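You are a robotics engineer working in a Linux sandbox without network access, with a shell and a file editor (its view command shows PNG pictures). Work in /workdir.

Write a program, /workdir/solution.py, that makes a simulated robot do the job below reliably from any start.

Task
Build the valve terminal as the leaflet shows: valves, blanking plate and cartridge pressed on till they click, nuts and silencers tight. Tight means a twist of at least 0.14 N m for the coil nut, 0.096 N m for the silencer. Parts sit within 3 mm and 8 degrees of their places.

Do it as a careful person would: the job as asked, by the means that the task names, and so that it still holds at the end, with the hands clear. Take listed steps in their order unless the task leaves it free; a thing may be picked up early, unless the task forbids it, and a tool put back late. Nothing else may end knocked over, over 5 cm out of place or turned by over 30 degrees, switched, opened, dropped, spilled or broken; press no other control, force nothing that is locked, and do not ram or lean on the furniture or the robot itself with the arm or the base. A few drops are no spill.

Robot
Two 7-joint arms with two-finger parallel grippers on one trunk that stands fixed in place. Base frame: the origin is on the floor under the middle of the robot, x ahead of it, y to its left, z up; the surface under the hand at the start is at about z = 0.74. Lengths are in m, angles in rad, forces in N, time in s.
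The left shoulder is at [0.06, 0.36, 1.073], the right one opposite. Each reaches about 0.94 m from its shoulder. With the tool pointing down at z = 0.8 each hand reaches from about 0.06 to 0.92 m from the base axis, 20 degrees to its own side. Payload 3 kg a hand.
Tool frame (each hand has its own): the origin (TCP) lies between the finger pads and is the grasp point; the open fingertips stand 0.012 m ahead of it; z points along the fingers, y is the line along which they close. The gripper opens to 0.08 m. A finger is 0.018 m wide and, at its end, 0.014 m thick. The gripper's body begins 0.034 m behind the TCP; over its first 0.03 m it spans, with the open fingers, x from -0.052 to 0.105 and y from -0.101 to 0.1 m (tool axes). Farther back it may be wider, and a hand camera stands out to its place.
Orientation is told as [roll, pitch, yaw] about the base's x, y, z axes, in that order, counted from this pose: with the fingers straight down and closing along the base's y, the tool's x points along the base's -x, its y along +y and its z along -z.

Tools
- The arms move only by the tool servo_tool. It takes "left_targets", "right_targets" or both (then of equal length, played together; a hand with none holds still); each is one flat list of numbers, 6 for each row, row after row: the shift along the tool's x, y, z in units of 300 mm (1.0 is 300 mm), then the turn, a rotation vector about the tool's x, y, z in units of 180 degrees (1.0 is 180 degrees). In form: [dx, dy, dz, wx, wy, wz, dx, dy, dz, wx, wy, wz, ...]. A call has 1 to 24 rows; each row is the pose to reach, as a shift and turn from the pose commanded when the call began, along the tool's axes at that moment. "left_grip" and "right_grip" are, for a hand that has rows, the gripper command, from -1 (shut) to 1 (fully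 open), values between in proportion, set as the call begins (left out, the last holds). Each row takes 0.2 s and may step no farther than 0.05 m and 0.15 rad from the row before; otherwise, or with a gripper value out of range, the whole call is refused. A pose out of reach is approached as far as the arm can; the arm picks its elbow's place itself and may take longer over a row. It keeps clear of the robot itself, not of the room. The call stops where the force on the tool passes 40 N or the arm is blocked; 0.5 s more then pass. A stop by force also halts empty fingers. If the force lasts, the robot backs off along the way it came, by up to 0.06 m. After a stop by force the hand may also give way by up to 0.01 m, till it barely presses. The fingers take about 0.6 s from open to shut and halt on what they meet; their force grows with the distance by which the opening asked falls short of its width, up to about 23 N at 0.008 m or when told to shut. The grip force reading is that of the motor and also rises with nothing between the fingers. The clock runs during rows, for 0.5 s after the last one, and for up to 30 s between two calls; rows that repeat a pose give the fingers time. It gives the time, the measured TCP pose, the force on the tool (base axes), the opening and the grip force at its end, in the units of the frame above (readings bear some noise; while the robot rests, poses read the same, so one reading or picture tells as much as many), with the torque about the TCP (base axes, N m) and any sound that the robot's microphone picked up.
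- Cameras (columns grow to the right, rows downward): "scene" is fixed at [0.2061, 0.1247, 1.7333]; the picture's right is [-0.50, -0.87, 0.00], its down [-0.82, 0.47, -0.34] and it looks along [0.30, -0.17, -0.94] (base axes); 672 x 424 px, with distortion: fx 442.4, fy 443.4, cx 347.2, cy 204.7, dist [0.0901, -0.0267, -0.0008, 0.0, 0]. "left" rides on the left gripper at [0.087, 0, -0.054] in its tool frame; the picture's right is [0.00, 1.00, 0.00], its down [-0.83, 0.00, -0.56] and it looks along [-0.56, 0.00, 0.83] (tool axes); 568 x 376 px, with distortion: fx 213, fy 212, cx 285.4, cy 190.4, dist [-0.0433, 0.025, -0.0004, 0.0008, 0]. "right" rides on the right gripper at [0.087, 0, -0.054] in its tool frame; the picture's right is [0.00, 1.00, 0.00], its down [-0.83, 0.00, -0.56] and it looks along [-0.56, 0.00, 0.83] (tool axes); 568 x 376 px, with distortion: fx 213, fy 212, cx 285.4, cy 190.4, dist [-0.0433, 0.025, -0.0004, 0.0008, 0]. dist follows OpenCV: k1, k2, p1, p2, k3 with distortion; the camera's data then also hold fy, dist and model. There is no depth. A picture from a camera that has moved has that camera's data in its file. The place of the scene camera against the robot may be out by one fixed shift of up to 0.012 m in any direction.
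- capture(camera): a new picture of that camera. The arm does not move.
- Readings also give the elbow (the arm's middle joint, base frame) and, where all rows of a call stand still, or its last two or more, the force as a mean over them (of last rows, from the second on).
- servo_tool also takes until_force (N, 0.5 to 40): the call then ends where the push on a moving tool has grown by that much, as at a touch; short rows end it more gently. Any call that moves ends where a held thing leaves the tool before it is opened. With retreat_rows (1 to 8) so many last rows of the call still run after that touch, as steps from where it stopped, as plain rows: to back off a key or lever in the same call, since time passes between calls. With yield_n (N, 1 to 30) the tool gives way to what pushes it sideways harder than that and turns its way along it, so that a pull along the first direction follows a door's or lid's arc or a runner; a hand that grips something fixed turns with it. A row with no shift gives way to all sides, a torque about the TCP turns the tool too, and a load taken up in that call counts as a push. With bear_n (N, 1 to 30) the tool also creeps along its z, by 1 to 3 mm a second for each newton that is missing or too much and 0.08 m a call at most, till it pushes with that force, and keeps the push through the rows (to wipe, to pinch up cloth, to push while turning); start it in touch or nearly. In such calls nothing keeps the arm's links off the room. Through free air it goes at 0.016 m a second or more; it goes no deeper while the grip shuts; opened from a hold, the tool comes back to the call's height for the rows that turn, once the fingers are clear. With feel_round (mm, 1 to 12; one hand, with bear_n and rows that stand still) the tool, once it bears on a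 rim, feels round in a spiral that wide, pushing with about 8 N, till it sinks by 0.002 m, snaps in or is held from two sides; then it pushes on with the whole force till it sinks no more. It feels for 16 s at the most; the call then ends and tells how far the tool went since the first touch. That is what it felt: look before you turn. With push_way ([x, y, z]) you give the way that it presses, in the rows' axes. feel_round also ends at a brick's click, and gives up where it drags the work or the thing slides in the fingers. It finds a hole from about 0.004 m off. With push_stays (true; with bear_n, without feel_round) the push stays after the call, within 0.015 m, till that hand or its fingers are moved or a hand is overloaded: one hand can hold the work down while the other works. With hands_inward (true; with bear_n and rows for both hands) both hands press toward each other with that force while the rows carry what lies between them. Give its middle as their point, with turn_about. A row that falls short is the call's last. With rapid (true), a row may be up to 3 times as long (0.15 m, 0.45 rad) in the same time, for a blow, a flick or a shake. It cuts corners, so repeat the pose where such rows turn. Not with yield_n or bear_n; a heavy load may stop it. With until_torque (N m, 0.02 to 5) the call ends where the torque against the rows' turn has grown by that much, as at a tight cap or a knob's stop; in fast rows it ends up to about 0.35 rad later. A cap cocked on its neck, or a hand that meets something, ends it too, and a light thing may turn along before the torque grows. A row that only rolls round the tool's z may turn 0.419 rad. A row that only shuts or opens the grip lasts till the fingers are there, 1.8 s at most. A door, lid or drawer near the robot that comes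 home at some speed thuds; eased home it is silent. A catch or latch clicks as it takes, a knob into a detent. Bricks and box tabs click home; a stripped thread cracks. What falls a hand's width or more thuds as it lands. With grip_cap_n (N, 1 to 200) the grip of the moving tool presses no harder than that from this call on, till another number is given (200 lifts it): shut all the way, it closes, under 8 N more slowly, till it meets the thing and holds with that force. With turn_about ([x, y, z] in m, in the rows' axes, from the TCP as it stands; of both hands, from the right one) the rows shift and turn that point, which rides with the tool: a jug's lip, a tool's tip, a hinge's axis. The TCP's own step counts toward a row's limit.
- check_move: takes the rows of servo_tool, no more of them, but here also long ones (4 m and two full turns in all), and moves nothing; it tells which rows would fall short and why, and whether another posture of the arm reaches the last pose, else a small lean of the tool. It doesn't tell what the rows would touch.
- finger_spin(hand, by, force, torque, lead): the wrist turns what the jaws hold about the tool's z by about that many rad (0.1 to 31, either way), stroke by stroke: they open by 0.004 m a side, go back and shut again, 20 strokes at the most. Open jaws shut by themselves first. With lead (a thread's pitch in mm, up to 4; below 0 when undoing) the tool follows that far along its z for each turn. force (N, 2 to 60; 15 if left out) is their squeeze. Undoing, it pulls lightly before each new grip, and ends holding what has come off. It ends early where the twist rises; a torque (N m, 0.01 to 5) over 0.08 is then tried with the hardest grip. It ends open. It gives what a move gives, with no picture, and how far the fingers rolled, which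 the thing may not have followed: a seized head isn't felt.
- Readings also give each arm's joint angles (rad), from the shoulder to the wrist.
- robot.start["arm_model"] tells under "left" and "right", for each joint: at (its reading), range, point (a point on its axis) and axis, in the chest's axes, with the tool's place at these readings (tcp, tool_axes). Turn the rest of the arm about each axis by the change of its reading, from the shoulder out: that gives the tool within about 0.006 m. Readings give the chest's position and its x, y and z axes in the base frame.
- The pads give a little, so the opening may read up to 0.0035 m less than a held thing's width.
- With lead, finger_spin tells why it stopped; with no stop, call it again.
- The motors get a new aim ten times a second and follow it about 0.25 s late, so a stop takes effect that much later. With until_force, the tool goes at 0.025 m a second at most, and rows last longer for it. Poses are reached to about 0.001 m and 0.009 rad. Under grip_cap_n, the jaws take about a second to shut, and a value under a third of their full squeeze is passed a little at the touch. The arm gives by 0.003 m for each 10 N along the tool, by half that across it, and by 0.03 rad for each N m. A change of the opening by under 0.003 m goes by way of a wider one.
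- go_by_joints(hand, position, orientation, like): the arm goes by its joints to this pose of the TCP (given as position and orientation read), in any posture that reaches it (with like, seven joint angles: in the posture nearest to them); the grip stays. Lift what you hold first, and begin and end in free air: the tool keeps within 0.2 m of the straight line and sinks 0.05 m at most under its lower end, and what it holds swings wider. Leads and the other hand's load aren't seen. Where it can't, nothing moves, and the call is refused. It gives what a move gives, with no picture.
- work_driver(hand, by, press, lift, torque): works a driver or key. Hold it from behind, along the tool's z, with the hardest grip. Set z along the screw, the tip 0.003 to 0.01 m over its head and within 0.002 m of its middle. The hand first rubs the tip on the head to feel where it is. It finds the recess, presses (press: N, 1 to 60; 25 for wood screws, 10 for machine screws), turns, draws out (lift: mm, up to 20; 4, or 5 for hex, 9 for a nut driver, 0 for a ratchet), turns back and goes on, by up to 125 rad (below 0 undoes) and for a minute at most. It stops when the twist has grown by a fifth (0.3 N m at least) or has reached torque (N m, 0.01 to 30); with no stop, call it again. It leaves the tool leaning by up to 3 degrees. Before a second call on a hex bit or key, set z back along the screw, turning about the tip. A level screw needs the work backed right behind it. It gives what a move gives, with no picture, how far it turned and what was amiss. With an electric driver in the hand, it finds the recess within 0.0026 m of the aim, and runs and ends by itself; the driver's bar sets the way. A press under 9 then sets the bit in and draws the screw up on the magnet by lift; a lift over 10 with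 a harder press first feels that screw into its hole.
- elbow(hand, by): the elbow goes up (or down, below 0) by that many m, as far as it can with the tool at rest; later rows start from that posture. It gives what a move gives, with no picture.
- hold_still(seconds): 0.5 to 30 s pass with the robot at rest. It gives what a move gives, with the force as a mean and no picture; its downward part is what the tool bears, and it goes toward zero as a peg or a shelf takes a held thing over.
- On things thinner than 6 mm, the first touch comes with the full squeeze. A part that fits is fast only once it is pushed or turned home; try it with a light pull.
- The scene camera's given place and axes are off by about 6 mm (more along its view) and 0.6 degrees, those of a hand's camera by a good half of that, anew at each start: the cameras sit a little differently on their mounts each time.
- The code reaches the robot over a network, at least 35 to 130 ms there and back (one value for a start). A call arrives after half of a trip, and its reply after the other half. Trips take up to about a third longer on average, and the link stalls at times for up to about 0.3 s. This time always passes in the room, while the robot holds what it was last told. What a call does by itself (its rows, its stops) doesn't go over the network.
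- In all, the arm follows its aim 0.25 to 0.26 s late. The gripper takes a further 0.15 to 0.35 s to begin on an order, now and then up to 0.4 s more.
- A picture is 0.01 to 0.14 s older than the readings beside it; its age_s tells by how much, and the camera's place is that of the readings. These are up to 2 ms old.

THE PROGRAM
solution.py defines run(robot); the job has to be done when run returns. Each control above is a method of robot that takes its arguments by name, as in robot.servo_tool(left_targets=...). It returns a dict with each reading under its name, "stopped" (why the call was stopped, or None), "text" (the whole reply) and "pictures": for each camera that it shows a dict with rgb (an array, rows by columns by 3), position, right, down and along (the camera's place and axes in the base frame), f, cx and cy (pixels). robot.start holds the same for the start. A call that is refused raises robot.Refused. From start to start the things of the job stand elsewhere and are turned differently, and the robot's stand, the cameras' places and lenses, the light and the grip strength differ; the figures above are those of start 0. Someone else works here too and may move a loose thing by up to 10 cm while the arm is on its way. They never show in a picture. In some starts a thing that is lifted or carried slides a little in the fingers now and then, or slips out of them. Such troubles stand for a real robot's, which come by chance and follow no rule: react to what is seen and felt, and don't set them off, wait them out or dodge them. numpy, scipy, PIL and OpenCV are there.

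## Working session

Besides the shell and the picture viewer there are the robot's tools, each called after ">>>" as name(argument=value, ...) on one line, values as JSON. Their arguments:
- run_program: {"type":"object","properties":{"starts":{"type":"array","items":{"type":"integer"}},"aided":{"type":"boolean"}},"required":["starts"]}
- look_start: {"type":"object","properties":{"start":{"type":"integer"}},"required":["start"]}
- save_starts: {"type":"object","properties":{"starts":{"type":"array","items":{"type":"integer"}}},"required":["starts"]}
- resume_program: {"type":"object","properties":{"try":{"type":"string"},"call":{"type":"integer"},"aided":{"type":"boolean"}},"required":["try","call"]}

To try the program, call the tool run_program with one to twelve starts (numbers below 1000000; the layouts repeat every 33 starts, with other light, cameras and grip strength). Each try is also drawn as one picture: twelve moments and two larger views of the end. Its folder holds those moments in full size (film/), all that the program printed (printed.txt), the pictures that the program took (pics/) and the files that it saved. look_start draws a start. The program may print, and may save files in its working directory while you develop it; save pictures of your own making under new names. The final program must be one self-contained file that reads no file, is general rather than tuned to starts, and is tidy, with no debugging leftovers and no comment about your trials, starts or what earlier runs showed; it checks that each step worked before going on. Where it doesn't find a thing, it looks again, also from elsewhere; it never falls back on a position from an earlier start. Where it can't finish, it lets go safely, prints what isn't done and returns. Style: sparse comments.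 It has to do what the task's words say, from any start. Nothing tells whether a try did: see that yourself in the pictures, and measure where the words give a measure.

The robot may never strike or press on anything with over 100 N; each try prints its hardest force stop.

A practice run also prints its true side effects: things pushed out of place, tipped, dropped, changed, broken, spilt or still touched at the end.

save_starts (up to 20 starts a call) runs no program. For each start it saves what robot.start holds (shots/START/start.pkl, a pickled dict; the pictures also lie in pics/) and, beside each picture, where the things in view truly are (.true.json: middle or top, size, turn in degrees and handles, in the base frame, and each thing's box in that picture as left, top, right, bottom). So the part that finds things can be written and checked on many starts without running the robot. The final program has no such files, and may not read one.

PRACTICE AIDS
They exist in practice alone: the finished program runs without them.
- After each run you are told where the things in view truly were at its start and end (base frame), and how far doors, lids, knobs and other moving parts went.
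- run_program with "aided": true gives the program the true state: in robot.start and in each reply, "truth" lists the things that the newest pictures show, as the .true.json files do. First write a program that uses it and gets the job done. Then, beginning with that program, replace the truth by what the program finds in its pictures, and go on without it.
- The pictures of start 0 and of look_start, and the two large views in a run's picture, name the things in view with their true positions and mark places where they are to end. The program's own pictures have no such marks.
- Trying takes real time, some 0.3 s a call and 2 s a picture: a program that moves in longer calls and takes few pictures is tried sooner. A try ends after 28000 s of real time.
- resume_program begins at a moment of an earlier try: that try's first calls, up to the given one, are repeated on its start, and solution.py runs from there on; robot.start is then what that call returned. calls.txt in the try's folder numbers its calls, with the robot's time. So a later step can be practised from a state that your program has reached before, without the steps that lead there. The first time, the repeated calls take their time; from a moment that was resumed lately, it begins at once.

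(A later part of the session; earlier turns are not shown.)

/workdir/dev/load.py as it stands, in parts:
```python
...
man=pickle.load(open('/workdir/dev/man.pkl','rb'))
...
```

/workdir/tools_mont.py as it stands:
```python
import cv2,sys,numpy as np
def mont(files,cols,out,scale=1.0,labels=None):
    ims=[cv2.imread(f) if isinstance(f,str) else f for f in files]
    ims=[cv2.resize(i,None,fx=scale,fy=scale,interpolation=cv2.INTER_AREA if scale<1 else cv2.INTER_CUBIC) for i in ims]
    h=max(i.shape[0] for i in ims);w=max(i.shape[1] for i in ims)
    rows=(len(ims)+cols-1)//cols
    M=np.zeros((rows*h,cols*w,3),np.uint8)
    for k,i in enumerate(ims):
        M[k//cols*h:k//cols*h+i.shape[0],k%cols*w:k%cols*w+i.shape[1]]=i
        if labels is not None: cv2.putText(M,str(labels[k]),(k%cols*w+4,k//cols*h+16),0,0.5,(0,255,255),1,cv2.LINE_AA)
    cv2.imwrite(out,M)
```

```bash
cd /workdir; cat src/b_kit.py src/c_arm.py
```

```text
# ---------------------------------------------------------------- the kit, in mm from the manifold's middle

CAMERA = frame([0.087, 0, -0.054], np.transpose([Y, unit(np.array([-0.83, 0, -0.56])), unit(np.array([-0.56, 0, 0.83]))]))
TABLE_Z = 0.74
BOARD_X, BOARD_Y, BOARD_THICKNESS = (-200, 130), (-280, 280), 8
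TOP = 38
STATIONS = (75, 25, -25, -75)
PORTS = ((-33, 62), (-33, 0), (-33, -62))
SOCKETS = ((60, 165), (60, -165), (-20, -165))
PRINTED_BOXES = [(x, y, 24.7) for x in (-25, -125) for y in (165, 230)] + [(-30, -230, 32.7), (-130, -165, 32.7), (-130, -230, 32.7)]
PRINTED_RINGS = ((-140, 90), (-140, 35), (-140, -20))

MANIFOLD = Shape([box((-50, 50), (-104, 104), (0, TOP)), box((-58, 58), (-122, 122), (0, 14))], 5 * MM)
FIXTURES = ([turned([(0, 10.5), (8, 10.5)], at=at) for at in SOCKETS]
            + [box((x * a, x * 65), (y * b, y * 129), (0, 9)) for x in (-1, 1) for y in (-1, 1) for a, b in ((45, 122), (58, 109))]
            + [turned([(TOP, radius), (TOP + 7, radius)], at=(x, y)) for y in STATIONS for x, radius in ((11, 4), (33, 5.5))])


def off_board(P):
    """How far points lie beyond each of the board's four sides."""
    low, high = np.transpose([BOARD_X, BOARD_Y]) * MM
    return np.concatenate([low - P[..., :2], P[..., :2] - high], -1)


def loop(corners, step):
    corners = np.array(corners, float) * MM
    return [(p, unit(b - a)) for a, b in zip(corners, np.roll(corners, -1, 0)) for p in along(a, b, step * MM)]


def rectangle(xs, ys, z, step):
    return loop([(xs[0], ys[0], z), (xs[1], ys[0], z), (xs[1], ys[1], z), (xs[0], ys[1], z)], step)


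def circle(x, y, z, radius):
    return [(np.array([x + radius * np.cos(a), y + radius * np.sin(a), z]) * MM, np.array([-np.sin(a), np.cos(a), 0]))
            for a in np.arange(14) * 2 * np.pi / 14]


PRINT = np.array(sum([rectangle((x - half, x + half), (y - 15.7, y + 15.7), 0, 6) for x, y, half in PRINTED_BOXES]
                     + [circle(x, y, 0, 13.7) for x, y in PRINTED_RINGS], []))
RIMS = np.array(sum([circle(x, y, TOP, 5.4) for x, y in PORTS], rectangle((-50, 50), (-104, 104), TOP, 4)))


def board_outline(eye):
    P, tangents = np.concatenate([PRINT, RIMS]).transpose(1, 0, 2)
    seen = ~MANIFOLD.hides(eye, P)
    return P[seen], tangents[seen], (np.arange(len(P)) < len(PRINT))[seen]


# Colours against the board's: log brightness facing up and facing sideways, red-green, green-blue; then their spreads.
PAINTS = {
    "red": (0.09, -0.69, 0.87, 0.05, 0.22, 0.40, 0.20, 0.05),
    "yellow": (0.40, -0.39, 0.26, 0.64, 0.20, 0.36, 0.06, 0.14),
    "green": (0.00, -0.73, -0.50, 0.44, 0.20, 0.32, 0.14, 0.10),
    "blue": (0.38, -0.45, -0.27, -0.43, 0.18, 0.38, 0.09, 0.10),
    "brass": (-0.06, -0.78, 0.26, 0.47, 0.30, 0.45, 0.08, 0.17),
    "bronze": (0.36, -0.10, 0.30, 0.39, 0.18, 0.22, 0.05, 0.07),
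    "white": (0.90, 0.35, 0.03, 0.03, 0.20, 0.38, 0.06, 0.06),
    "steel": (0.70, -0.30, 0.03, 0.03, 0.28, 0.50, 0.04, 0.05),
    "mirror": (0.40, 0.00, 0.03, 0.04, 0.40, 0.40, 0.20, 0.20),
    "grey": (0.52, -0.28, 0.02, 0.01, 0.22, 0.35, 0.04, 0.04),
    "black": (-0.20, -1.13, 0.02, 0.02, 0.24, 0.47, 0.045, 0.055),
    "hole": (-1.80, -1.80, 0.00, 0.00, 0.90, 0.90, 0.06, 0.08),
    "bore": (-0.35, -0.35, 0.01, 0.01, 0.45, 0.45, 0.04, 0.04),
    "amber": (0.60, 0.20, 0.16, 0.25, 0.30, 0.40, 0.06, 0.09),
    "label": (0.60, 0.10, 0.02, 0.01, 0.45, 0.45, 0.04, 0.04),
}
EMPHASIS = {"hole": 2.5, "bore": 2.5, "amber": 8}


class Kind:
    """A sort of part. Its origin is the middle of its foot; its first solid is the one that catches the eye."""

    def __init__(self, name, clarity, solids, round_=False):
        self.name, self.clarity, self.shape, self.round = name, clarity, Shape(solids), round_
        body = solids[0].corners
        self.core, self.girth = body.mean(0), max(np.ptp(body, axis=0).min() / 2, 8 * MM)
        self.paints = np.array([PAINTS[solid.paint] for solid in solids], np.float32)
        self.emphasis = np.array([EMPHASIS.get(solid.paint, 1) for solid in solids])
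        area = np.sum(self.shape.skin(0.02)[2])
        self.coarse, self.fine = self.shape.skin(np.sqrt(area / 70)), self.shape.skin(np.sqrt(area / 400))
        self.points = np.vstack([self.shape.edge[:, 0], self.fine[0]])
        self.marks = np.vstack([self.shape.corners[::2 if round_ else 1], self.coarse[0]])

    def outline(self, eye):
        P, tangents = self.shape.outline(eye)
        return P, tangents, np.zeros(len(P), bool)

    def apart(self, A, B):
        """How far two poses of this kind of part are from each other."""
        ends = self.core + 0.02 * np.array([Z, -Z] if self.round else [Z, -Z, X])
        return norm(apply(A, ends) - apply(B, ends), axis=-1).max(-1)


def valve(paint):
    return Kind(f"{paint} valve", 2.0, [
        box((-21.7, 21.7), (-12.7, 12.7), (0, 23.6), paint), box((-21.8, -10.6), (-11, 11), (23, 30.6), "white"),
        turned([(23, 4.5), (55, 4.5)], "mirror", (6, 0), 12), turned([(55, 4), (65, 4)], "white", (6, 0), 12)])


VALVES = [valve(paint) for paint in ("red", "yellow", "green")]
PLATE = Kind("blanking plate", 2.2, [box((-21.7, 21.7), (-12.7, 12.7), (0, 15.6), "blue"), box((-21, -11), (-11, 11), (15, 16.8), "white")])
COIL = Kind("coil", 1.5, [box((-15.5, 15.5), (-12.6, 12.6), (0, 31.6), "black"), box((15, 29.7), (-10.2, 10.2), (2, 23.8), "grey"),
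                     turned([(-0.1, 5), (31.8, 5)], "hole", sides=12), box((-15.7, -15), (-9.5, 9.5), (17, 26), "label"),
                     turned([(23, 1.6), (24.6, 1.6)], "amber", (23, 0), 6)])
NUT = Kind("coil nut", 1.7, [turned([(0, 10.6), (12, 10.6)], "steel"), turned([(-0.1, 4.3), (12.1, 4.3)], "bore", sides=12)], True)
CARTRIDGE = Kind("cartridge", 2.2, [turned([(27.2, 7.4), (30.6, 7.4)], "blue"), turned([(8, 7.8), (27.2, 7.8)], "black"),
                                    turned([(0, 5), (8, 5)], "black", sides=12), turned([(30, 2.8), (30.7, 2.8)], "hole", sides=12)], True)
SILENCER = Kind("silencer", 2.7, [turned([(7.6, 9.3), (21, 9.3)], "brass"), turned([(21, 8), (36.5, 6.5)], "bronze"),
                             turned([(0, 5), (7.6, 5)], "brass", sides=12)], True)
STOCK = {**dict.fromkeys(VALVES, 1), PLATE: 1, SILENCER: 2, COIL: 3, CARTRIDGE: 1, NUT: 3}


class Part:
    def __init__(self, kind, pose):
        self.kind, self.pose = kind, pose

    @property
    def centre(self):
        return apply(self.pose, self.kind.core)


class Relief:
    """A map of how high things stand on and round the board, in 1 mm cells."""

    CORNER = np.array([-0.45, -0.55])

    def __init__(self, parts=()):
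        self.map = np.full((1100, 850), -BOARD_THICKNESS * MM, np.float32)
        for solid in [box(BOARD_X, BOARD_Y, (-1, 0))] + MANIFOLD.solids[::-1] + FIXTURES:
            hull = cv2.convexHull(np.round(self.cell(solid.corners) * 8).astype(np.int32))
            cv2.fillConvexPoly(self.map, hull, solid.corners[:, 2].max(), shift=3)
        for part in parts:
            self.heap(apply(part.pose, part.kind.points))

    def cell(self, P):
        return (P[..., :2] - self.CORNER) / MM

    def heap(self, P):
        low = np.clip(self.cell(P).min(0).astype(int) - 4, 0, None)
        window = self.map[low[1]:low[1] + 100, low[0]:low[0] + 100]
        u, v = np.clip(np.round(self.cell(P) - low).astype(int), 0, np.array(window.shape[::-1]) - 1).T
        patch = np.full_like(window, -1)
        np.maximum.at(patch, (v, u), P[:, 2])
        np.maximum(window, cv2.morphologyEx(patch, cv2.MORPH_CLOSE, np.ones((7, 7))), out=window)

    def height(self, P):
        return lookup(self.map, self.cell(P))

    def drop(self, kind, poses):
        """The poses raised or lowered till the part touches."""
        P = apply(poses, kind.marks)
        return frame((self.height(P) - P[..., 2]).max(-1)[..., None] * Z) @ poses

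    def slope(self, kind, poses):
        """The turn that lays each pose along the ground beneath it."""
        P = apply(poses, kind.marks)
        h, xy = self.height(P), P[..., :2] - P[..., :2].mean(-2, keepdims=True)
        h = np.minimum(h - h.min(-1, keepdims=True), 14 * MM)
        rise = (np.linalg.pinv(xy) @ h[..., None])[..., 0]
        return np.cross(np.c_[rise, np.zeros(len(P))], Z)


# ---------------------------------------------------------------- arms

def attitude(yaw, pitch=0.0):
    """Tool axes, fingers down; a positive pitch swings the fingers away from the hand camera."""
    yaw, pitch = np.broadcast_arrays(np.asarray(yaw, float), np.asarray(pitch, float))
    return rot(yaw[..., None] * Z) @ rot(-pitch[..., None] * Y) @ DOWN


class Rig:
    """The link to the robot. Poses are kept in the frame of the kit board."""

    def __init__(self, robot):
        self.robot, self.readings, self.sounds = robot, dict(robot.start), []
        self.board = np.eye(4)
        self.arms = {name: Arm(self, name) for name in SIDE}

    def call(self, control, **arguments):
        reply = getattr(self.robot, control)(**arguments)
        self.readings.update(reply)
        for line in reply["text"].splitlines():
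            if line.startswith("heard"):
                self.sounds += re.findall(r"snap|click|pop|crack|thud", line)
        return reply


class Arm:
    def __init__(self, rig, name):
        self.rig, self.name, self.side = rig, name, SIDE[name]
        start = rig.robot.start
        model = start["arm_model"][name]
        chest = frame(start["chest position"], Rotation.from_matrix(np.transpose(start["chest axes"])).as_matrix())
        self.at, self.range = np.array(model["at"]), np.array(model["range"])
        self.points = apply(chest, np.array(model["point"]))
        self.axes = unit(np.array(model["axis"]) @ chest[:3, :3].T)
        self.tool = chest @ frame(model["tcp"], Rotation.from_matrix(np.transpose(model["tool_axes"])).as_matrix())
        self.shoulder, self.sense = self.points[0], np.sign(self.axes[0, 2])

    def read(self, what):
        return np.array(self.rig.readings[f"{self.name}_{what}"], float)

    @property
    def pose(self):
        R = Rotation.from_euler("xyz", self.read("orientation")).as_matrix() @ DOWN
        return inv(self.rig.board) @ frame(self.read("position"), R)

    @property
    def width(self):
        return float(self.read("width"))

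    def chain(self, q):
        """Joint points, joint axes and the tool's pose, in the base frame."""
        T = np.tile(np.eye(4), (len(q), 1, 1))
        points, axes = np.zeros((2, len(q), 7, 3))
        for i, (p, a) in enumerate(zip(self.points, self.axes)):
            points[:, i], axes[:, i] = T[:, :3, :3] @ p + T[:, :3, 3], T[:, :3, :3] @ a
            R = rot((q[:, i] - self.at[i])[:, None] * a)
            T = T @ frame(p - R @ p, R)
        return points, axes, T @ self.tool

    def polar(self, T):
        """Radius and bearing from the shoulder, height, lean and wrist roll of poses in the base frame."""
        d = T[..., :3, 3] - self.shoulder
        bearing = np.arctan2(d[..., 1], d[..., 0])
        lean = swing(-Z, T[..., :3, 2])
        level = rot(-lean) @ T[..., :3, :3] @ DOWN
        middle = self.sense * self.range[6].mean()
        roll = middle + wrap(bearing - np.arctan2(level[..., 1, 0], level[..., 0, 0]) - middle)
        return np.stack([norm(d[..., :2], axis=-1), bearing, d[..., 2], lean[..., 0], lean[..., 1], roll], -1)

    def from_polar(self, c):
        radius, bearing, height, roll = c[:, 0], c[:, 1], c[:, 2], c[:, 5]
        p = self.shoulder + np.c_[radius * np.cos(bearing), radius * np.sin(bearing), height]
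        return frame(p, rot(np.c_[c[:, 3:5], 0 * roll]) @ attitude(bearing - roll))

    def solve(self, poses):
        """Elbow-up postures for tool poses, and which of them are reached well inside the joint ranges."""
        goal = self.rig.board @ poses
        c = self.polar(goal)
        q = np.tile([0.0, 0.3, 0.0, 1.9, 0.0, 0.95, 0.0], (len(goal), 1))
        q[:, 0], q[:, 6] = self.sense * c[:, 1], self.sense * c[:, 5]
        low, high = self.range[:, 0] + 0.15, self.range[:, 1] - 0.15
        low[3] = 0.75
        for _ in range(14):
            points, axes, T = self.chain(q)
            turn = rotvec(goal[:, :3, :3] @ np.swapaxes(T[:, :3, :3], 1, 2))
            miss = np.c_[goal[:, :3, 3] - T[:, :3, 3], 0.2 * turn]
            J = np.concatenate([np.cross(axes, T[:, None, :3, 3] - points), 0.2 * axes], 2)
            J[:, 2] = 0
            step = (J @ np.linalg.solve(np.swapaxes(J, 1, 2) @ J + 1e-4 * np.eye(6), miss[..., None]))[..., 0]
            q = np.clip(q + step / np.maximum(1, np.abs(step).max(1, keepdims=True) / 0.5), low, high)
        return q, norm(miss, axis=1) < 0.5 * MM

    def path(self, start, goal, step=0.04, turn=0.13):
        """Poses from start to goal that swing round the shoulder and keep the wrist off its stops."""
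        a, b = self.polar(self.rig.board @ np.array([start, goal]))
        d = b - a
        length = norm([d[0], d[1] * max(a[0], b[0]), d[2]])
        n = max(1, int(np.ceil(max(length / step, (norm(d[3:5]) + abs(d[1] - d[5])) / turn))))
        return inv(self.rig.board) @ self.from_polar(a + d * (np.arange(1, n + 1) / n)[:, None])

    def play(self, poses, opening=None, **options):
        """Runs through the poses, counted from the measured one; returns the last reply."""
        poses, origin = list(poses), self.pose
        if opening is not None:
            options[f"{self.name}_grip"] = float(np.clip(opening / 0.04 - 1, -1, 1))
        while True:
            steps, poses = inv(origin) @ np.array(poses[:24]), poses[24:]
            rows = np.c_[steps[:, :3, 3] / 0.3, rotvec(steps[:, :3, :3]) / np.pi]
            reply = self.rig.call("servo_tool", **{f"{self.name}_targets": rows.ravel().tolist()}, **options)
            if reply["stopped"] or not poses:
                return reply
            origin = origin @ steps[-1]

    def miss(self, goal):
        d = inv(self.pose) @ goal
        return norm(d[:3, 3]), norm(rotvec(d[:3, :3]))

    def gaze(self, target, distance, yaw, slant):
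        """The tool pose from which the hand camera sees target, slant off the vertical."""
        R = attitude(yaw, slant - 20 * DEG)
        sight = R @ np.array([-np.sin(20 * DEG), 0, np.cos(20 * DEG)])
        return frame(target - distance * sight - R @ CAMERA[:3, 3], R)
```

```bash
cd /workdir; cat src/d_camera.py src/e_board.py
```

```text
# ---------------------------------------------------------------- pictures

def hand_solids(opening):
    """Convex pieces of the hand, in its tool frame."""
    solids = [box((-24, 24), (-101, 101), (-70, -34)), box((-32, 32), (-103, 103), (-106, -48)),
              box((-52, -24), (-18, 18), (-82, -44)), box((24, 106), (-24, 24), (-76, -34)),
              turned([(-100, 52), (-250, 52)], sides=10)]
    for side in (-1, 1):
        rows = [(x * half, side * (opening / 2 / MM + y), z) for x in (-1, 1)
                for half, thickness, z in ((9, 14, 12), (9, 15, -6), (10.5, 26, -34)) for y in (0, thickness)]
        solids.append(Solid(np.array(rows) * MM))
    return solids


class View:
    """An undistorted picture with the camera's pose in the board frame."""

    def __init__(self, picture, name, opening=None):
        self.name, self.measured, self.information = name, None, None
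        self.K = np.array([[picture["f"], 0, picture["cx"]], [0, picture["fy"], picture["cy"]], [0, 0, 1.0]])
        self.size = picture["rgb"].shape[1::-1]
        maps = cv2.initUndistortRectifyMap(self.K, np.array(picture["dist"], float), None, self.K, self.size, 5)
        self.rgb = cv2.remap(picture["rgb"], *maps, cv2.INTER_LANCZOS4, borderMode=cv2.BORDER_REPLICATE)
        axes = Rotation.from_matrix(np.transpose([picture[k] for k in ("right", "down", "along")]))
        self.given = self.pose = frame(picture["position"], axes.as_matrix())
        self.clear = np.zeros(self.rgb.shape[:2], np.uint8)
        self.clear[4:-4, 4:-4] = 1
        if opening is not None:
            for finger in hand_solids(opening)[-2:]:
                self.cover(self.clear, apply(self.pose @ inv(CAMERA), finger.corners), 0, 0.006)

    @property
    def eye(self):
        return self.pose[:3, 3]

    @property
    def matrix(self):
        return self.K @ inv(self.pose)[:3]

    def project(self, P):
        M = self.matrix
        q = P @ M[:, :3].T + M[:, 3]
        return np.clip(q[..., :2] / np.maximum(q[..., 2:], 1e-3), -3000, 3000)

    def rays(self, uv):
        return np.concatenate([uv, np.ones_like(uv[..., :1])], -1) @ (self.pose[:3, :3] @ inv(self.K)).T

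    def cover(self, image, corners, value, margin=0.0):
        """Paints the outline of a convex body, widened by margin, into image."""
        hull = cv2.convexHull(np.round(self.project(corners) * 8).astype(np.int32))
        cv2.fillConvexPoly(image, hull, value, shift=3)
        if margin:
            width = 2 * margin * self.K[0, 0] / norm(corners.mean(0) - self.eye)
            cv2.polylines(image, [hull], True, value, max(1, round(width)), shift=3)

    def sees(self, P):
        return lookup(self.clear, self.project(P)) > 0

    def edges(self, P, tangents, ridge, reach):
        """For model points, the nearby image edge (or bright line): its normal, offset and weight."""
        uv = self.project(P)
        t = unit(self.project(P + tangents * 0.2 * MM) - uv)
        n = t[:, ::-1] * [1, -1]
        s = np.arange(-np.ceil(reach) - 2, np.ceil(reach) + 2.1, 0.5)
        grid = (uv[:, None] + s[:, None] * n[:, None]).astype(np.float32)
        cut = np.mean([cv2.remap(self.rgb, grid + np.float32(k * t[:, None]), None, cv2.INTER_CUBIC) for k in (-1, 0, 1)], 0)
        cut = 20 * np.sqrt(cut + 4)
        line = (2 * cut[:, 3:-3] - cut[:, :-6] - cut[:, 6:] - np.abs(cut[:, :-6] - cut[:, 6:]) / 2).mean(-1) / 2
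        step = norm(cut[:, 5:-1] + cut[:, 4:-2] - cut[:, 2:-4] - cut[:, 1:-5], axis=-1) / 3.5
        g, s = np.where(np.reshape(ridge, (-1, 1)), line, step), s[4:-4]
        a, b, c = g[:, :-2], g[:, 1:-1], g[:, 2:]
        merit = np.where((b >= a) & (b > c) & (b > 0), np.sqrt(np.abs(b)) * np.exp(-0.5 * (s / reach) ** 2), 0)
        i, k = np.arange(len(P)), merit.argmax(1)
        a, b, c = a[i, k], b[i, k], c[i, k]
        offset = s[k] + 0.25 * (a - c) / np.minimum(a - 2 * b + c, -1e-6)
        return n, np.sum(n * uv, 1) + offset, (merit[i, k] > 0) * b ** 2 / (b ** 2 + 25)


def align(views, outline, start, prior, reaches, about=(0, 0, 0)):
    """Fits a pose to image edges. prior is the information on a nudge of start.

    Returns the pose, the information the edges gave, and the share of the outline that was found."""
    d, centre = np.zeros(6), apply(start, np.asarray(about, float))
    T, information, found = start, np.zeros((6, 6)), 0.0
    for reach in reaches:
        rows = []
        for view in views:
            P, tangents, ridge = outline(apply(inv(T), view.eye))
            P, tangents = apply(T, P), tangents @ T[:3, :3].T
            seen = view.sees(P)
            if seen.any():
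                P, M = P[seen], view.matrix
                n, offset, weight = view.edges(P, tangents[seen], ridge[seen], reach)
                now = np.sum(n * view.project(P), 1)
                slope = (n @ M[:2, :3] - now[:, None] * M[2, :3]) / (P @ M[2, :3] + M[2, 3])[:, None]
                rows.append(np.c_[slope, np.cross(P - centre - d[:3], slope), now - offset, weight])
        if not rows:
            break
        rows, step = np.vstack(rows), np.zeros(6)
        J, miss, weight = rows[:, :6], rows[:, 6], rows[:, 7]
        for k in range(6):
            w = weight / (1 + ((miss + J @ step) / (reach / min(k + 1, 3))) ** 2) ** 1.5
            information = J.T @ (J * w[:, None])
            step = -np.linalg.solve(information + prior, J.T @ (w * miss) + prior @ d)
        d, found = d + step, w.mean()
        T = nudge(start, d, about)
    return T, information, found


def spread(shift, turn):
    """The information of independent errors in shift and turn."""
    return np.diag(np.r_[np.broadcast_to(shift, 3), np.broadcast_to(turn, 3)] ** -2.0)


def difference(A, B, about=(0, 0, 0)):
    """The nudge that takes B to A."""
    about = np.reshape(about, (1, 3))
    turn = rotvec(A[..., :3, :3] @ np.swapaxes(B[..., :3, :3], -1, -2))
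    return np.concatenate([(apply(A, about) - apply(B, about))[..., 0, :], turn], -1)


# ---------------------------------------------------------------- finding the board

def find_board(views):
    """The rough pose of the board: a bright manifold on a dark board on a bright table."""
    cell = 5 * MM
    xs, ys = np.arange(0.05, 1.25, cell), np.arange(-0.8, 0.8, cell)
    layers = []
    for z in (BOARD_THICKNESS, BOARD_THICKNESS + TOP):
        P = np.stack(np.broadcast_arrays(xs[:, None], ys, TABLE_Z + z * MM), -1)
        layer = np.zeros(P.shape[:2], np.float32)
        for view in views:
            light = np.log(cv2.blur(view.rgb, (3, 3)).mean(-1) + 8.0)
            seen, light = view.sees(P), lookup(light, view.project(P))
            if seen.any():
                layer += seen * np.tanh(3 * (light - np.percentile(light[seen], [15, 90]).mean()))
        layers.append(layer)
    offsets = np.arange(-76, 77) * cell / MM
    best = (-np.inf,)
    for yaw in np.arange(-45, 46, 1.5) * DEG:
        x = np.cos(yaw) * offsets[:, None] + np.sin(yaw) * offsets
        y = np.cos(yaw) * offsets - np.sin(yaw) * offsets[:, None]
        outside = np.maximum.reduce([BOARD_X[0] - x, x - BOARD_X[1], BOARD_Y[0] - y, y - BOARD_Y[1]])
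        inside = np.maximum(np.abs(x) - 50, np.abs(y) - 104)
        low = 1.0 * ((outside > 0) & (outside < 25)) - 1.0 * ((outside < 0) & (outside > -25)) - 0.2 * ((outside < -25) & (inside > 25))
        high = 1.5 * (inside < 0) - 1.5 * ((inside > 0) & (inside < 25))
        score = sum(cv2.filter2D(layer, -1, np.float32(k), borderType=cv2.BORDER_CONSTANT) for layer, k in zip(layers, (low, high)))
        i, j = np.unravel_index(score.argmax(), score.shape)
        best = max(best, (score[i, j], xs[i], ys[j], yaw))
    return frame([best[1], best[2], TABLE_Z + BOARD_THICKNESS * MM], rot(best[3] * Z))


class Calibration:
    """Learns the board's pose and how the hand cameras sit, from the board's lines in every picture."""

    JITTER = spread(0.4 * MM, 0.0012)

    def __init__(self, board):
        self.guess, self.state, self.sightings = board, np.zeros(18), []
        self.prior = np.diag(np.r_[[0.02, 0.02, 0.003, 0.002, 0.002, 0.05], ([0.004] * 3 + [0.008] * 3) * 2] ** -2.0)
        self.doubt = inv(self.prior)

    def board(self, state=None):
        return nudge(self.guess, (self.state if state is None else state)[:6])

    def expected(self, name, given, state):
        mount = state[6:12] if name == "left" else state[12:]
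        return inv(self.board(state)) @ given @ frame(mount[:3], rot(mount[3:]))

    def slopes(self, name, given):
        poses = np.array([self.expected(name, given, self.state + 1e-5 * e) for e in np.eye(18)])
        return difference(poses, self.expected(name, given, self.state)).T / 1e-5

    def add(self, view):
        """Places the view; False if the board's lines were not found in it."""
        view.pose = self.expected(view.name, view.given, self.state)
        J = self.slopes(view.name, view.given)
        doubt = J @ self.doubt @ J.T + inv(self.JITTER)
        wide = np.trace(doubt[:3, :3]) > (2.5 * MM) ** 2
        starts = [frame([x, y, 0]) for x in (0, -0.008, 0.008) for y in (0, -0.008, 0.008)] if wide else [np.eye(4)]
        fits = [align([view], board_outline, start, inv(doubt) / 9, (6, 4, 3, 2, 1.5)[0 if wide else 2:], view.eye) for start in starts]
        T, information, found = max(fits, key=lambda fit: fit[2])
        view.found = found
        if found < 0.3:
            return False
        view.measured, view.information = inv(T) @ view.pose, information
        weight = information @ inv(np.eye(6) + inv(self.JITTER) @ information)
        self.sightings.append([view.name, view.given, view.measured, weight, J])
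        for _ in range(2):
            H, g = self.prior.copy(), self.prior @ self.state
            for name, given, measured, weight, J in self.sightings:
                miss = difference(self.expected(name, given, self.state), measured)
                weight = weight / (1 + miss @ weight @ miss / 25)
                H, g = H + J.T @ weight @ J, g + J.T @ weight @ miss
            self.doubt = inv(H)
            self.state = self.state - self.doubt @ g
        return True

    def place(self, view):
        """Sets the view's pose from the arm's readings and the lines seen in it."""
        view.pose = self.expected(view.name, view.given, self.state)
        if view.measured is not None:
            pull = view.information @ difference(view.measured, view.pose)
            view.pose = nudge(view.pose, np.linalg.solve(view.information + self.JITTER, pull))
```

```bash
cd /workdir; cat src/f_find.py; cat dev/load.py
```

```text
# ---------------------------------------------------------------- finding the parts

def evidence(tone, paint, up):
    """Log odds that pixels show a paint rather than their background; up is how far the surface faces up."""
    up = np.clip(up, 0, 1)
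    mean, width = (paint[..., k + 1] + (paint[..., k] - paint[..., k + 1]) * up for k in (0, 4))
    z = ((tone[..., 0] - mean) / width) ** 2
    z += ((tone[..., 1] - paint[..., 2]) / paint[..., 6]) ** 2 + ((tone[..., 2] - paint[..., 3]) / paint[..., 7]) ** 2
    density = 1 / (14 * width * paint[..., 6] * paint[..., 7] * np.square(np.square(1 + z / 6)))
    return np.log(0.1 + np.minimum(density / tone[..., 3], 20))


class Sight:
    """A view's pixels as brightness, two hues, how common that colour is there, and depth of what is known."""

    def __init__(self, view, known=()):
        self.view = view
        rays = view.rays(np.stack(np.meshgrid(*map(np.arange, view.size)), -1))
        ground = view.eye[:2] - rays[..., :2] * view.eye[2] / np.minimum(rays[..., 2:], -1e-6)
        outside = off_board(ground)
        region = np.uint8(np.select([outside.max(-1) < 0, outside.max(-1) < 30 * MM], [0, 1], 3 + outside.argmax(-1)))
        view.cover(region, MANIFOLD.corners, 2)
        depth = np.full(region.shape, 9.0)
        depth[region == 2] = np.min([s.entry(view.eye, rays[region == 2])[0] for s in MANIFOLD.solids], 0).clip(0, 9)
        self.free = view.clear.copy()
        for solid in FIXTURES:
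            view.cover(self.free, solid.corners, 0, MM)
        for part in known:
            self.explain(part)
        board = view.rgb[(region == 0) & (self.free > 0)]
        colour = (view.rgb + np.float32(2)) / np.float32(np.median(board, 0) + 2 if len(board) > 500 else 80)
        light = colour.mean(-1)
        tone = np.dstack([np.log(light), *(-np.diff(colour) / (light[..., None] + 0.15)).transpose(2, 0, 1)])
        sizes, counts = (0.15, 0.04, 0.04), (36, 64, 64)
        bins = np.ravel_multi_index(((tone + (3.5, 1.2, 1.2)) / sizes).astype(int).transpose(2, 0, 1), counts, "clip")
        usual = np.ones_like(light)
        for k in np.unique(region):
            sample = (region == k) & (self.free > 0)
            if k < 3 and sample.any():
                sample[sample] = norm(tone[sample, 1:] - np.median(tone[sample, 1:], 0), axis=1) < 0.08
            histogram = np.bincount(bins[sample], minlength=np.prod(counts))
            histogram = gaussian_filter(histogram.reshape(counts) / (histogram.sum() + 1.0), 0.8) / np.prod(sizes)
            usual[region == k] = histogram.ravel()[bins[region == k]] + 0.05
        self.tone = np.dstack([tone, usual, depth]).astype(np.float32)

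    def explain(self, part):
        for solid in part.kind.shape.solids:
            self.view.cover(self.free, apply(part.pose, solid.corners), 0, 1.5 * MM)

    def likeness(self, kind, poses, fine=False):
        """For each pose, the evidence summed over the area that shows, and that area."""
        P, normals, areas, solids = kind.fine if fine else kind.coarse
        eyes = apply(inv(poses), self.view.eye[None])
        facing = np.sum(unit(np.float32(eyes - P)) * normals, -1)
        if fine:
            facing *= [~kind.shape.hides(eye[0], P + normals * 0.5 * MM) for eye in eyes]
        i, k = np.nonzero(facing > 0.1)
        q = apply(np.float32(self.view.matrix @ poses), P)[i, k]
        uv = q[:, :2] / np.maximum(q[:, 2:], 1e-3)
        tone = lookup(self.tone, uv)
        weight = (areas * kind.emphasis[solids])[k] * facing[i, k] * lookup(self.free, uv) * (q[:, 2] < tone[:, 4] + 3 * MM)
        odds = evidence(tone, kind.paints[solids[k]], np.float32(poses[:, 2, :3] @ normals.T)[i, k])
        return np.array([np.bincount(i, w, len(poses)) for w in (weight * odds, weight)])

    def heat(self, kind, P):
        """How much the picture round each point looks like the part's body."""
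        tone = self.tone[::2, ::2]
        odds = np.maximum(evidence(tone, kind.paints[0], 0), evidence(tone, kind.paints[0], 1)).clip(-0.7)
        blur = 0.3 * kind.girth * self.view.K[0, 0] / self.view.eye[2]
        odds = cv2.GaussianBlur(odds * self.free[::2, ::2], (0, 0), blur)
        uv = self.view.project(P)
        return lookup(odds, uv / 2) * self.view.sees(P) * ((P - self.view.eye) @ self.view.pose[:3, 2] < lookup(self.tone[..., 4], uv))


def likeness(sights, kind, poses, fine=False):
    return sum((sight.likeness(kind, poses, fine) for sight in sights), np.zeros((2, len(poses))))


def quality(sights, kind, pose):
    """About 1 for a part that is plainly there, 0 or less where none is or little of it shows."""
    sights = nearest(sights, apply(pose, kind.core))
    total, area = likeness(sights, kind, pose[None], True)[:, 0]
    edges = align([s.view for s in sights], kind.outline, pose, spread(1e-5, 1e-4), (1.5,), kind.core)[2]
    return total / (area + 0.05 * kind.fine[2].sum()) / kind.clarity * np.clip((edges - 0.1) / 0.3, 0, 1)


def climb(sights, kind, poses, vary, rounds):
    """Improves the most promising of the poses by trial; vary(poses, scale) gives poses near them."""
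    scores = likeness(sights, kind, poses)[0]
    for keep, scale in rounds:
        chosen = []
        while len(chosen) < keep and scores.max() > -np.inf:
            chosen.append(poses[scores.argmax()])
            scores[kind.apart(poses, chosen[-1]) < 10 * MM * scale] = -np.inf
        poses = np.concatenate([chosen, vary(np.repeat(chosen, 30, 0), scale)])
        scores = likeness(sights, kind, poses)[0]
    return scores.max(), poses[scores.argmax()]


def settle(views, kind, pose, relief):
    """Refines a resting part's pose on its edges; one that is nearly upright stands flat."""
    if tilt_of(pose) > 4 * DEG:
        pose = align(views, kind.outline, pose, spread(2 * MM, 0.1), (3, 2, 2, 1.5, 1.5), kind.core)[0]
    if tilt_of(pose) < 7 * DEG:
        pose = nudge(pose, np.r_[0, 0, 0, swing(pose[:3, 2], Z)], kind.core)
        pose[2, 3] = min(np.unique(relief.height(apply(pose, kind.marks))), key=lambda z: abs(z - pose[2, 3]))
        pose = align(views, kind.outline, pose, spread([2 * MM, 2 * MM, 1e-5], [1e-4, 1e-4, 0.1]), (3, 2, 1.5), kind.core)[0]
    return pose


def nearest(sights, spot, count=6):
    return sorted((s for s in sights if s.view.sees(spot)), key=lambda s: norm(s.view.eye - spot))[:count]


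def examine(sights, kind, spot, relief, rng, again=2):
    """The resting pose near spot that best explains the pictures, and its quality."""
    every, sights = sights, nearest(sights, spot)

    def seeds(up, lean):
        n = 60 if kind.round and up[2] else 200 if up[2] > 0 else 120
        R = rot(rng.uniform(-np.pi, np.pi, (n, 1)) * Z) @ rot(swing(up + 1e-6, Z))
        poses = frame(spot + rng.normal(0, 0.4 * kind.girth, (n, 3)) - R @ kind.core, R)
        turn = (relief.slope(kind, poses) * rng.uniform(0.5, 1.5, (n, 1)) + rng.normal(0, 0.1, (n, 3))) * lean
        return relief.drop(kind, nudge(poses, np.c_[0 * turn, turn], kind.core))

    def vary(poses, scale, lean=1):
        d = rng.normal(0, scale, (len(poses), 6)) * [3 * MM, 3 * MM, 0, 0.2 * lean, 0.2 * lean, 0.2]
        d[::2, 3:5] = 0
        return relief.drop(kind, nudge(poses, d, kind.core))

    rounds = (4, 1), (3, 0.8), (2, 0.5)
    sides = [X] if kind.round else [X, -X, Y, -Y]
    rivals = [climb(sights, kind, seeds(Z, 0), lambda poses, scale: vary(poses, scale, 0), rounds),
              climb(sights, kind, seeds(Z, 1), vary, rounds)]
    rivals += [climb(sights, kind, seeds(up, 1), vary, rounds) for up in sides + [-Z] * (kind is not NUT)]
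    best, leader = max(rivals, key=lambda rival: rival[0])
    if again and best > 0 and norm((apply(leader, kind.core) - spot)[:2]) > 0.5 * kind.girth:
        return examine(every, kind, apply(leader, kind.core), relief, rng, again - 1)
    poses = [climb(sights, kind, pose[None], vary, ((1, 0.5), (2, 0.4), (1, 0.25)))[1] if k else pose
             for k, (score, pose) in enumerate(rivals) if score >= best - 0.3 * abs(best)]
    poses = np.array([settle([s.view for s in sights], kind, pose, relief) for pose in poses])
    favour = 1 + 0.04 * (tilt_of(poses) < DEG) + 0.05 * (tilt_of(poses) < 45 * DEG)
    pose = poses[np.argmax(likeness(sights, kind, poses, True)[0] * favour)]
    return quality(sights, kind, pose), pose


def find_parts(sights, wanted, known, rng):
    """Looks for wanted[kind] more parts of each kind."""
    xs, ys = np.arange(BOARD_X[0] - 70, BOARD_X[1] + 50, 3) * MM, np.arange(BOARD_Y[0] - 80, BOARD_Y[1] + 81, 3) * MM
    grid = np.stack(np.broadcast_arrays(xs[:, None], ys, 0), -1)
    relief, found = Relief(known), []

    def accept(part):
        found.append(part)
        relief.heap(apply(part.pose, part.kind.points))
        for sight in sights:
            sight.explain(part)

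    for kind, count in wanted.items():
        P = np.array([grid + (relief.height(grid) + z)[..., None] * Z for z in (kind.core[2] + 0.3 * kind.girth, kind.girth)])
        untried, doubtful = 1 / (1 + (off_board(P).max(-1) / 0.05).clip(0) ** 4), []
        while count > 0 and len(doubtful) < count + 4:
            heat = (sum(s.heat(kind, P) for s in sights) / np.sqrt(sum(s.view.sees(P) * 1.0 for s in sights) + 1)).clip(0)
            heat = untried * (heat - np.maximum(grey_opening(heat, (1, 21, 1)), grey_opening(heat, (1, 1, 21))))
            if heat.max() <= 0:
                break
            spot = P[np.unravel_index(heat.argmax(), heat.shape)]
            q, pose = examine(sights, kind, spot, relief, rng)
            untried[np.minimum(*(norm((P - p)[..., :2], axis=-1) for p in (spot, apply(pose, kind.core)))) < 15 * MM] = 0
            LOG.append((kind.name, q, pose, heat.max(), spot, align([s.view for s in nearest(sights, spot)], kind.outline, pose, spread(1e-5, 1e-4), (1.5,))[2]))
            if q > 0.7:
                accept(Part(kind, pose))
                count -= 1
            else:
                doubtful.append((q, pose))
        for _, pose in sorted(doubtful, key=lambda d: -d[0]):
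            if count > 0 and quality(sights, kind, pose) > 0.4:
                accept(Part(kind, pose))
                count -= 1
    return found


LOG = []
import glob,pickle,time,sys
sys.path.insert(0,'/workdir')
from tools_mont import mont
exec(compile(''.join(open(f).read() for f in sorted(glob.glob('/workdir/src/*.py'))),'/workdir/tmp/all.py','exec'))
open('/workdir/tmp/all.py','w').write(''.join(open(f).read() for f in sorted(glob.glob('/workdir/src/*.py'))))
np.set_printoptions(precision=3,suppress=True,linewidth=200)
man=pickle.load(open('/workdir/dev/man.pkl','rb'))
def start_views(st): return [View(st['pictures'][n],n,None if n=='scene' else 0.08) for n in st['pictures']]
def calibrated(i,upto=None):
    d=pickle.load(open(f'/workdir/data/{i}.pkl','rb'))
    V0=start_views(d['start']);c=Calibration(find_board(V0));V0=[v for v in V0 if v.name!='scene']
    V=[View(l['pic'],l['cam'],l['width']) for l in d['log'][:upto]]
    for v in V0+V: c.add(v)
    for v in V0+V: c.place(v)
    return d,c,V,V0
def draw(v,P,img,col=(0,255,0),sc=1,off=(0,0)):
    for u in (v.project(P)-off+0.5)*sc-0.5: cv2.circle(img,tuple(np.round(u*8).astype(int).tolist()),6,col,-1,cv2.LINE_AA,3)
KIND={'solenoid coil':'coil','supply cartridge':'cartridge'}
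KINDS={k.name:k for k in STOCK};SHAPES={k.name:k.shape for k in STOCK}
def truth_parts(d):
    out=[]
    for t in d['things']:
        k=KIND.get(t['name'],t['name'])
        if k in SHAPES: out.append((k,np.array(t['centre'])-[*d['M'][:2],0.748],(t['yaw']+90)*DEG,t['tilt']))
    return out
def truth_pose(k,c,yaw):
    R=rot(yaw*Z);return frame(c-R@SHAPES[k].middle,R)
def ol(sh):
    def f(eye):
        P,T=sh.outline(eye);return P,T,np.zeros(len(P),bool)
    return f
def crop(v,sh,T,sc=5,half=36,pts=True,size=None):
    c=v.project(apply(T,sh.middle));
    if size: 
        half=max(8,sh.radius*1.15*v.K[0,0]/((apply(T,sh.middle)-v.eye)@v.pose[:3,2]));sc=size/2/half
    off=c-half;A=np.array([[sc,0,-(off[0]-0.5)*sc-0.5],[0,sc,-(off[1]-0.5)*sc-0.5]])
    n=size or int(2*half*sc)
    img=cv2.warpAffine(v.rgb[...,::-1],A,(n,n),flags=cv2.INTER_CUBIC)
    if pts: draw(v,apply(T,sh.outline(apply(inv(T),v.eye))[0]),img,(255,0,255),sc,off)
    return img
def mkview(dd):
    v=View.__new__(View);v.__dict__.update(dd);return v
def cached(i):
    d=pickle.load(open(f'/workdir/data/c{i}.pkl','rb'));d['views']=[mkview(v) for v in d['views']];d['starts']=[mkview(v) for v in d['starts']];return d
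SETS=(0,1,3,4,5,6,7,8,19)
```

```bash
cd /workdir; cat solution.py | head -80; ls runs | head -100; cat tr.py; cat tools_mont.py; cat dev/t_find.py; python3 -c "
import pickle
m=pickle.load(open('dev/man.pkl','rb'));print(type(m)); print(m if not isinstance(m,dict) else list(m.items())[:3])"
```

```text
import re

import cv2
import numpy as np
from scipy.spatial import ConvexHull
from scipy.spatial.transform import Rotation

MM = 0.001
DEG = np.pi / 180
X, Y, Z = np.eye(3)
DOWN = np.diag([-1.0, 1.0, -1.0])
SIDE = {"left": 1, "right": -1}
norm = np.linalg.norm


# ---------------------------------------------------------------- geometry

def rot(v):
    return Rotation.from_rotvec(v).as_matrix()


def rotvec(R):
    return Rotation.from_matrix(R).as_rotvec()


def unit(v):
    return v / np.maximum(norm(v, axis=-1, keepdims=True), 1e-12)


def wrap(a):
    return (a + np.pi) % (2 * np.pi) - np.pi


def swing(a, b):
    """Rotation vector of the shortest turn from direction a to direction b."""
    axis = np.cross(a, b)
    return unit(axis) * np.arctan2(norm(axis, axis=-1), np.sum(a * b, axis=-1))[..., None]


def frame(p=(0, 0, 0), R=np.eye(3)):
    p, R = np.asarray(p, float), np.asarray(R, float)
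    T = np.zeros(np.broadcast_shapes(p.shape[:-1], R.shape[:-2]) + (4, 4))
    T[..., :3, :3], T[..., :3, 3], T[..., 3, 3] = R, p, 1
    return T


def inv(T):
    return np.linalg.inv(T)


def apply(T, P):
    if T.ndim == 2:
        return P @ T[:3, :3].T + T[:3, 3]
    return P @ np.swapaxes(T[..., :3, :3], -1, -2) + T[..., None, :3, 3]


def nudge(T, d, about=(0, 0, 0)):
    """T shifted by d[:3] and turned by d[3:] round its own point `about`, both in the outer axes."""
    c = apply(T, np.asarray(about, float))
    R = rot(d[3:])
    return frame(c + d[:3] - R @ c, R) @ T


def shifted(T, d):
    return frame(d) @ T


def tilt_of(T):
    return np.arccos(np.clip(T[..., 2, 2], -1, 1))


class Solid:
    """A convex piece with one paint."""

    def __init__(self, corners, paint=None):
        hull = ConvexHull(corners)
        self.paint, self.corners = paint, corners[hull.vertices]
        self.triangles, self.facing = corners[hull.simplices], hull.equations[:, :3]
        _, first = np.unique(np.round(hull.equations, 5) + 0.0, axis=0, return_index=True)
        self.planes = hull.equations[first]
002_start1
004_start4
005_start37
006_start70
007_start25
008_start58
009_start58
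010_start58
011_start124
011_start157
011_start91
012_start190
012_start223
012_start256
012_start289
012_start322
012_start355
012_start388
012_start421
012_start454
012_start487
013_start0
013_start1
013_start18
013_start19
013_start2
013_start3
013_start30
013_start4
013_start5
013_start6
013_start7
013_start8
import json,glob,numpy as np
def truth(i):
    out={}
    for c in ['scene','right','left']:
        for t in json.load(open(f'shots/{i}/pics/000_{c}.true.json'))['things']:
            out[(t['name'],tuple(t['centre']))]=t
    return list(out.values())
if __name__=='__main__':
  for i in range(40):
    T=truth(i)
    m=([t for t in T if t['name']=='valve manifold'] or [dict(centre=None,yaw=None)])[0]
    b=([t for t in T if t['name']=='valve kit board']or [dict(centre=[0,0],yaw=None)])[0]
    odd=[(t['name'],t['centre'],t['yaw'],t['tilt']) for t in T if t.get('tilt',0)>2]
    print(i,len([t for t in T if 'shirt' not in t['name']]),m['centre'],m['yaw'],b['centre'][:2],odd)
  print(set(t['name'] for i in range(40) for t in truth(i)))
import cv2,sys,numpy as np
def mont(files,cols,out,scale=1.0,labels=None):
    ims=[cv2.imread(f) if isinstance(f,str) else f for f in files]
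    ims=[cv2.resize(i,None,fx=scale,fy=scale,interpolation=cv2.INTER_AREA if scale<1 else cv2.INTER_CUBIC) for i in ims]
    h=max(i.shape[0] for i in ims);w=max(i.shape[1] for i in ims)
    rows=(len(ims)+cols-1)//cols
    M=np.zeros((rows*h,cols*w,3),np.uint8)
    for k,i in enumerate(ims):
        M[k//cols*h:k//cols*h+i.shape[0],k%cols*w:k%cols*w+i.shape[1]]=i
        if labels is not None: cv2.putText(M,str(labels[k]),(k%cols*w+4,k//cols*h+16),0,0.5,(0,255,255),1,cv2.LINE_AA)
    cv2.imwrite(out,M)
exec(open('dev/load.py').read())
ims=[];extra=int(sys.argv[2]) if len(sys.argv)>2 else 0
for i in [int(a) for a in sys.argv[1].split(',')]:
    d=cached(i);t=time.time();LOG.clear()
    V=[v for v,(tag,_) in zip(d['views'],d['tags']) if tag=='survey']
    S=[Sight(v) for v in V];t1=time.time()
    F=find_parts(S,{k:n+extra for k,n in STOCK.items()},[],np.random.default_rng(1))
    print(i,'found',len(F),'t %.1f %.1f'%(t1-t,time.time()-t1),' '.join('%s%s%.2f/%.2f'%(l[0][:3] if l[0]!='coil nut' else 'nut','+' if min(norm(x[1]-apply(l[2],KINDS[l[0]].shape.middle)) for x in d['parts'] if x[0]==l[0])<.004 else '-',l[1],l[5]) for l in LOG if l[1]>.3 and (l[1]<.9 or l[5]<.4)))
    for p in F:
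        c=apply(p.pose,p.kind.shape.middle);k,tc,yaw,tilt=min([x for x in d['parts'] if x[0]==p.kind.name],key=lambda x:norm(x[1]-c))
        ye=0 if p.kind.round or tilt>60 else wrap(np.arctan2(p.pose[1,0],p.pose[0,0])-yaw)/DEG
        bad=norm(c-tc)>0.0015 or abs(tilt_of(p.pose)/DEG-tilt)>3 or abs(ye)>4
        if bad: print('   %-14s'%k,(c*1000).round(),((c-tc)*1000).round(1),'tilt %.0f/%d yaw %.0f'%(tilt_of(p.pose)/DEG,tilt,ye))
<class 'dict'>
[(0, array([0.641, 0.01 , 0.77 ])), (1, array([0.741, 0.01 , 0.77 ])), (2, array([ 0.541, -0.09 ,  0.77 ]))]
```

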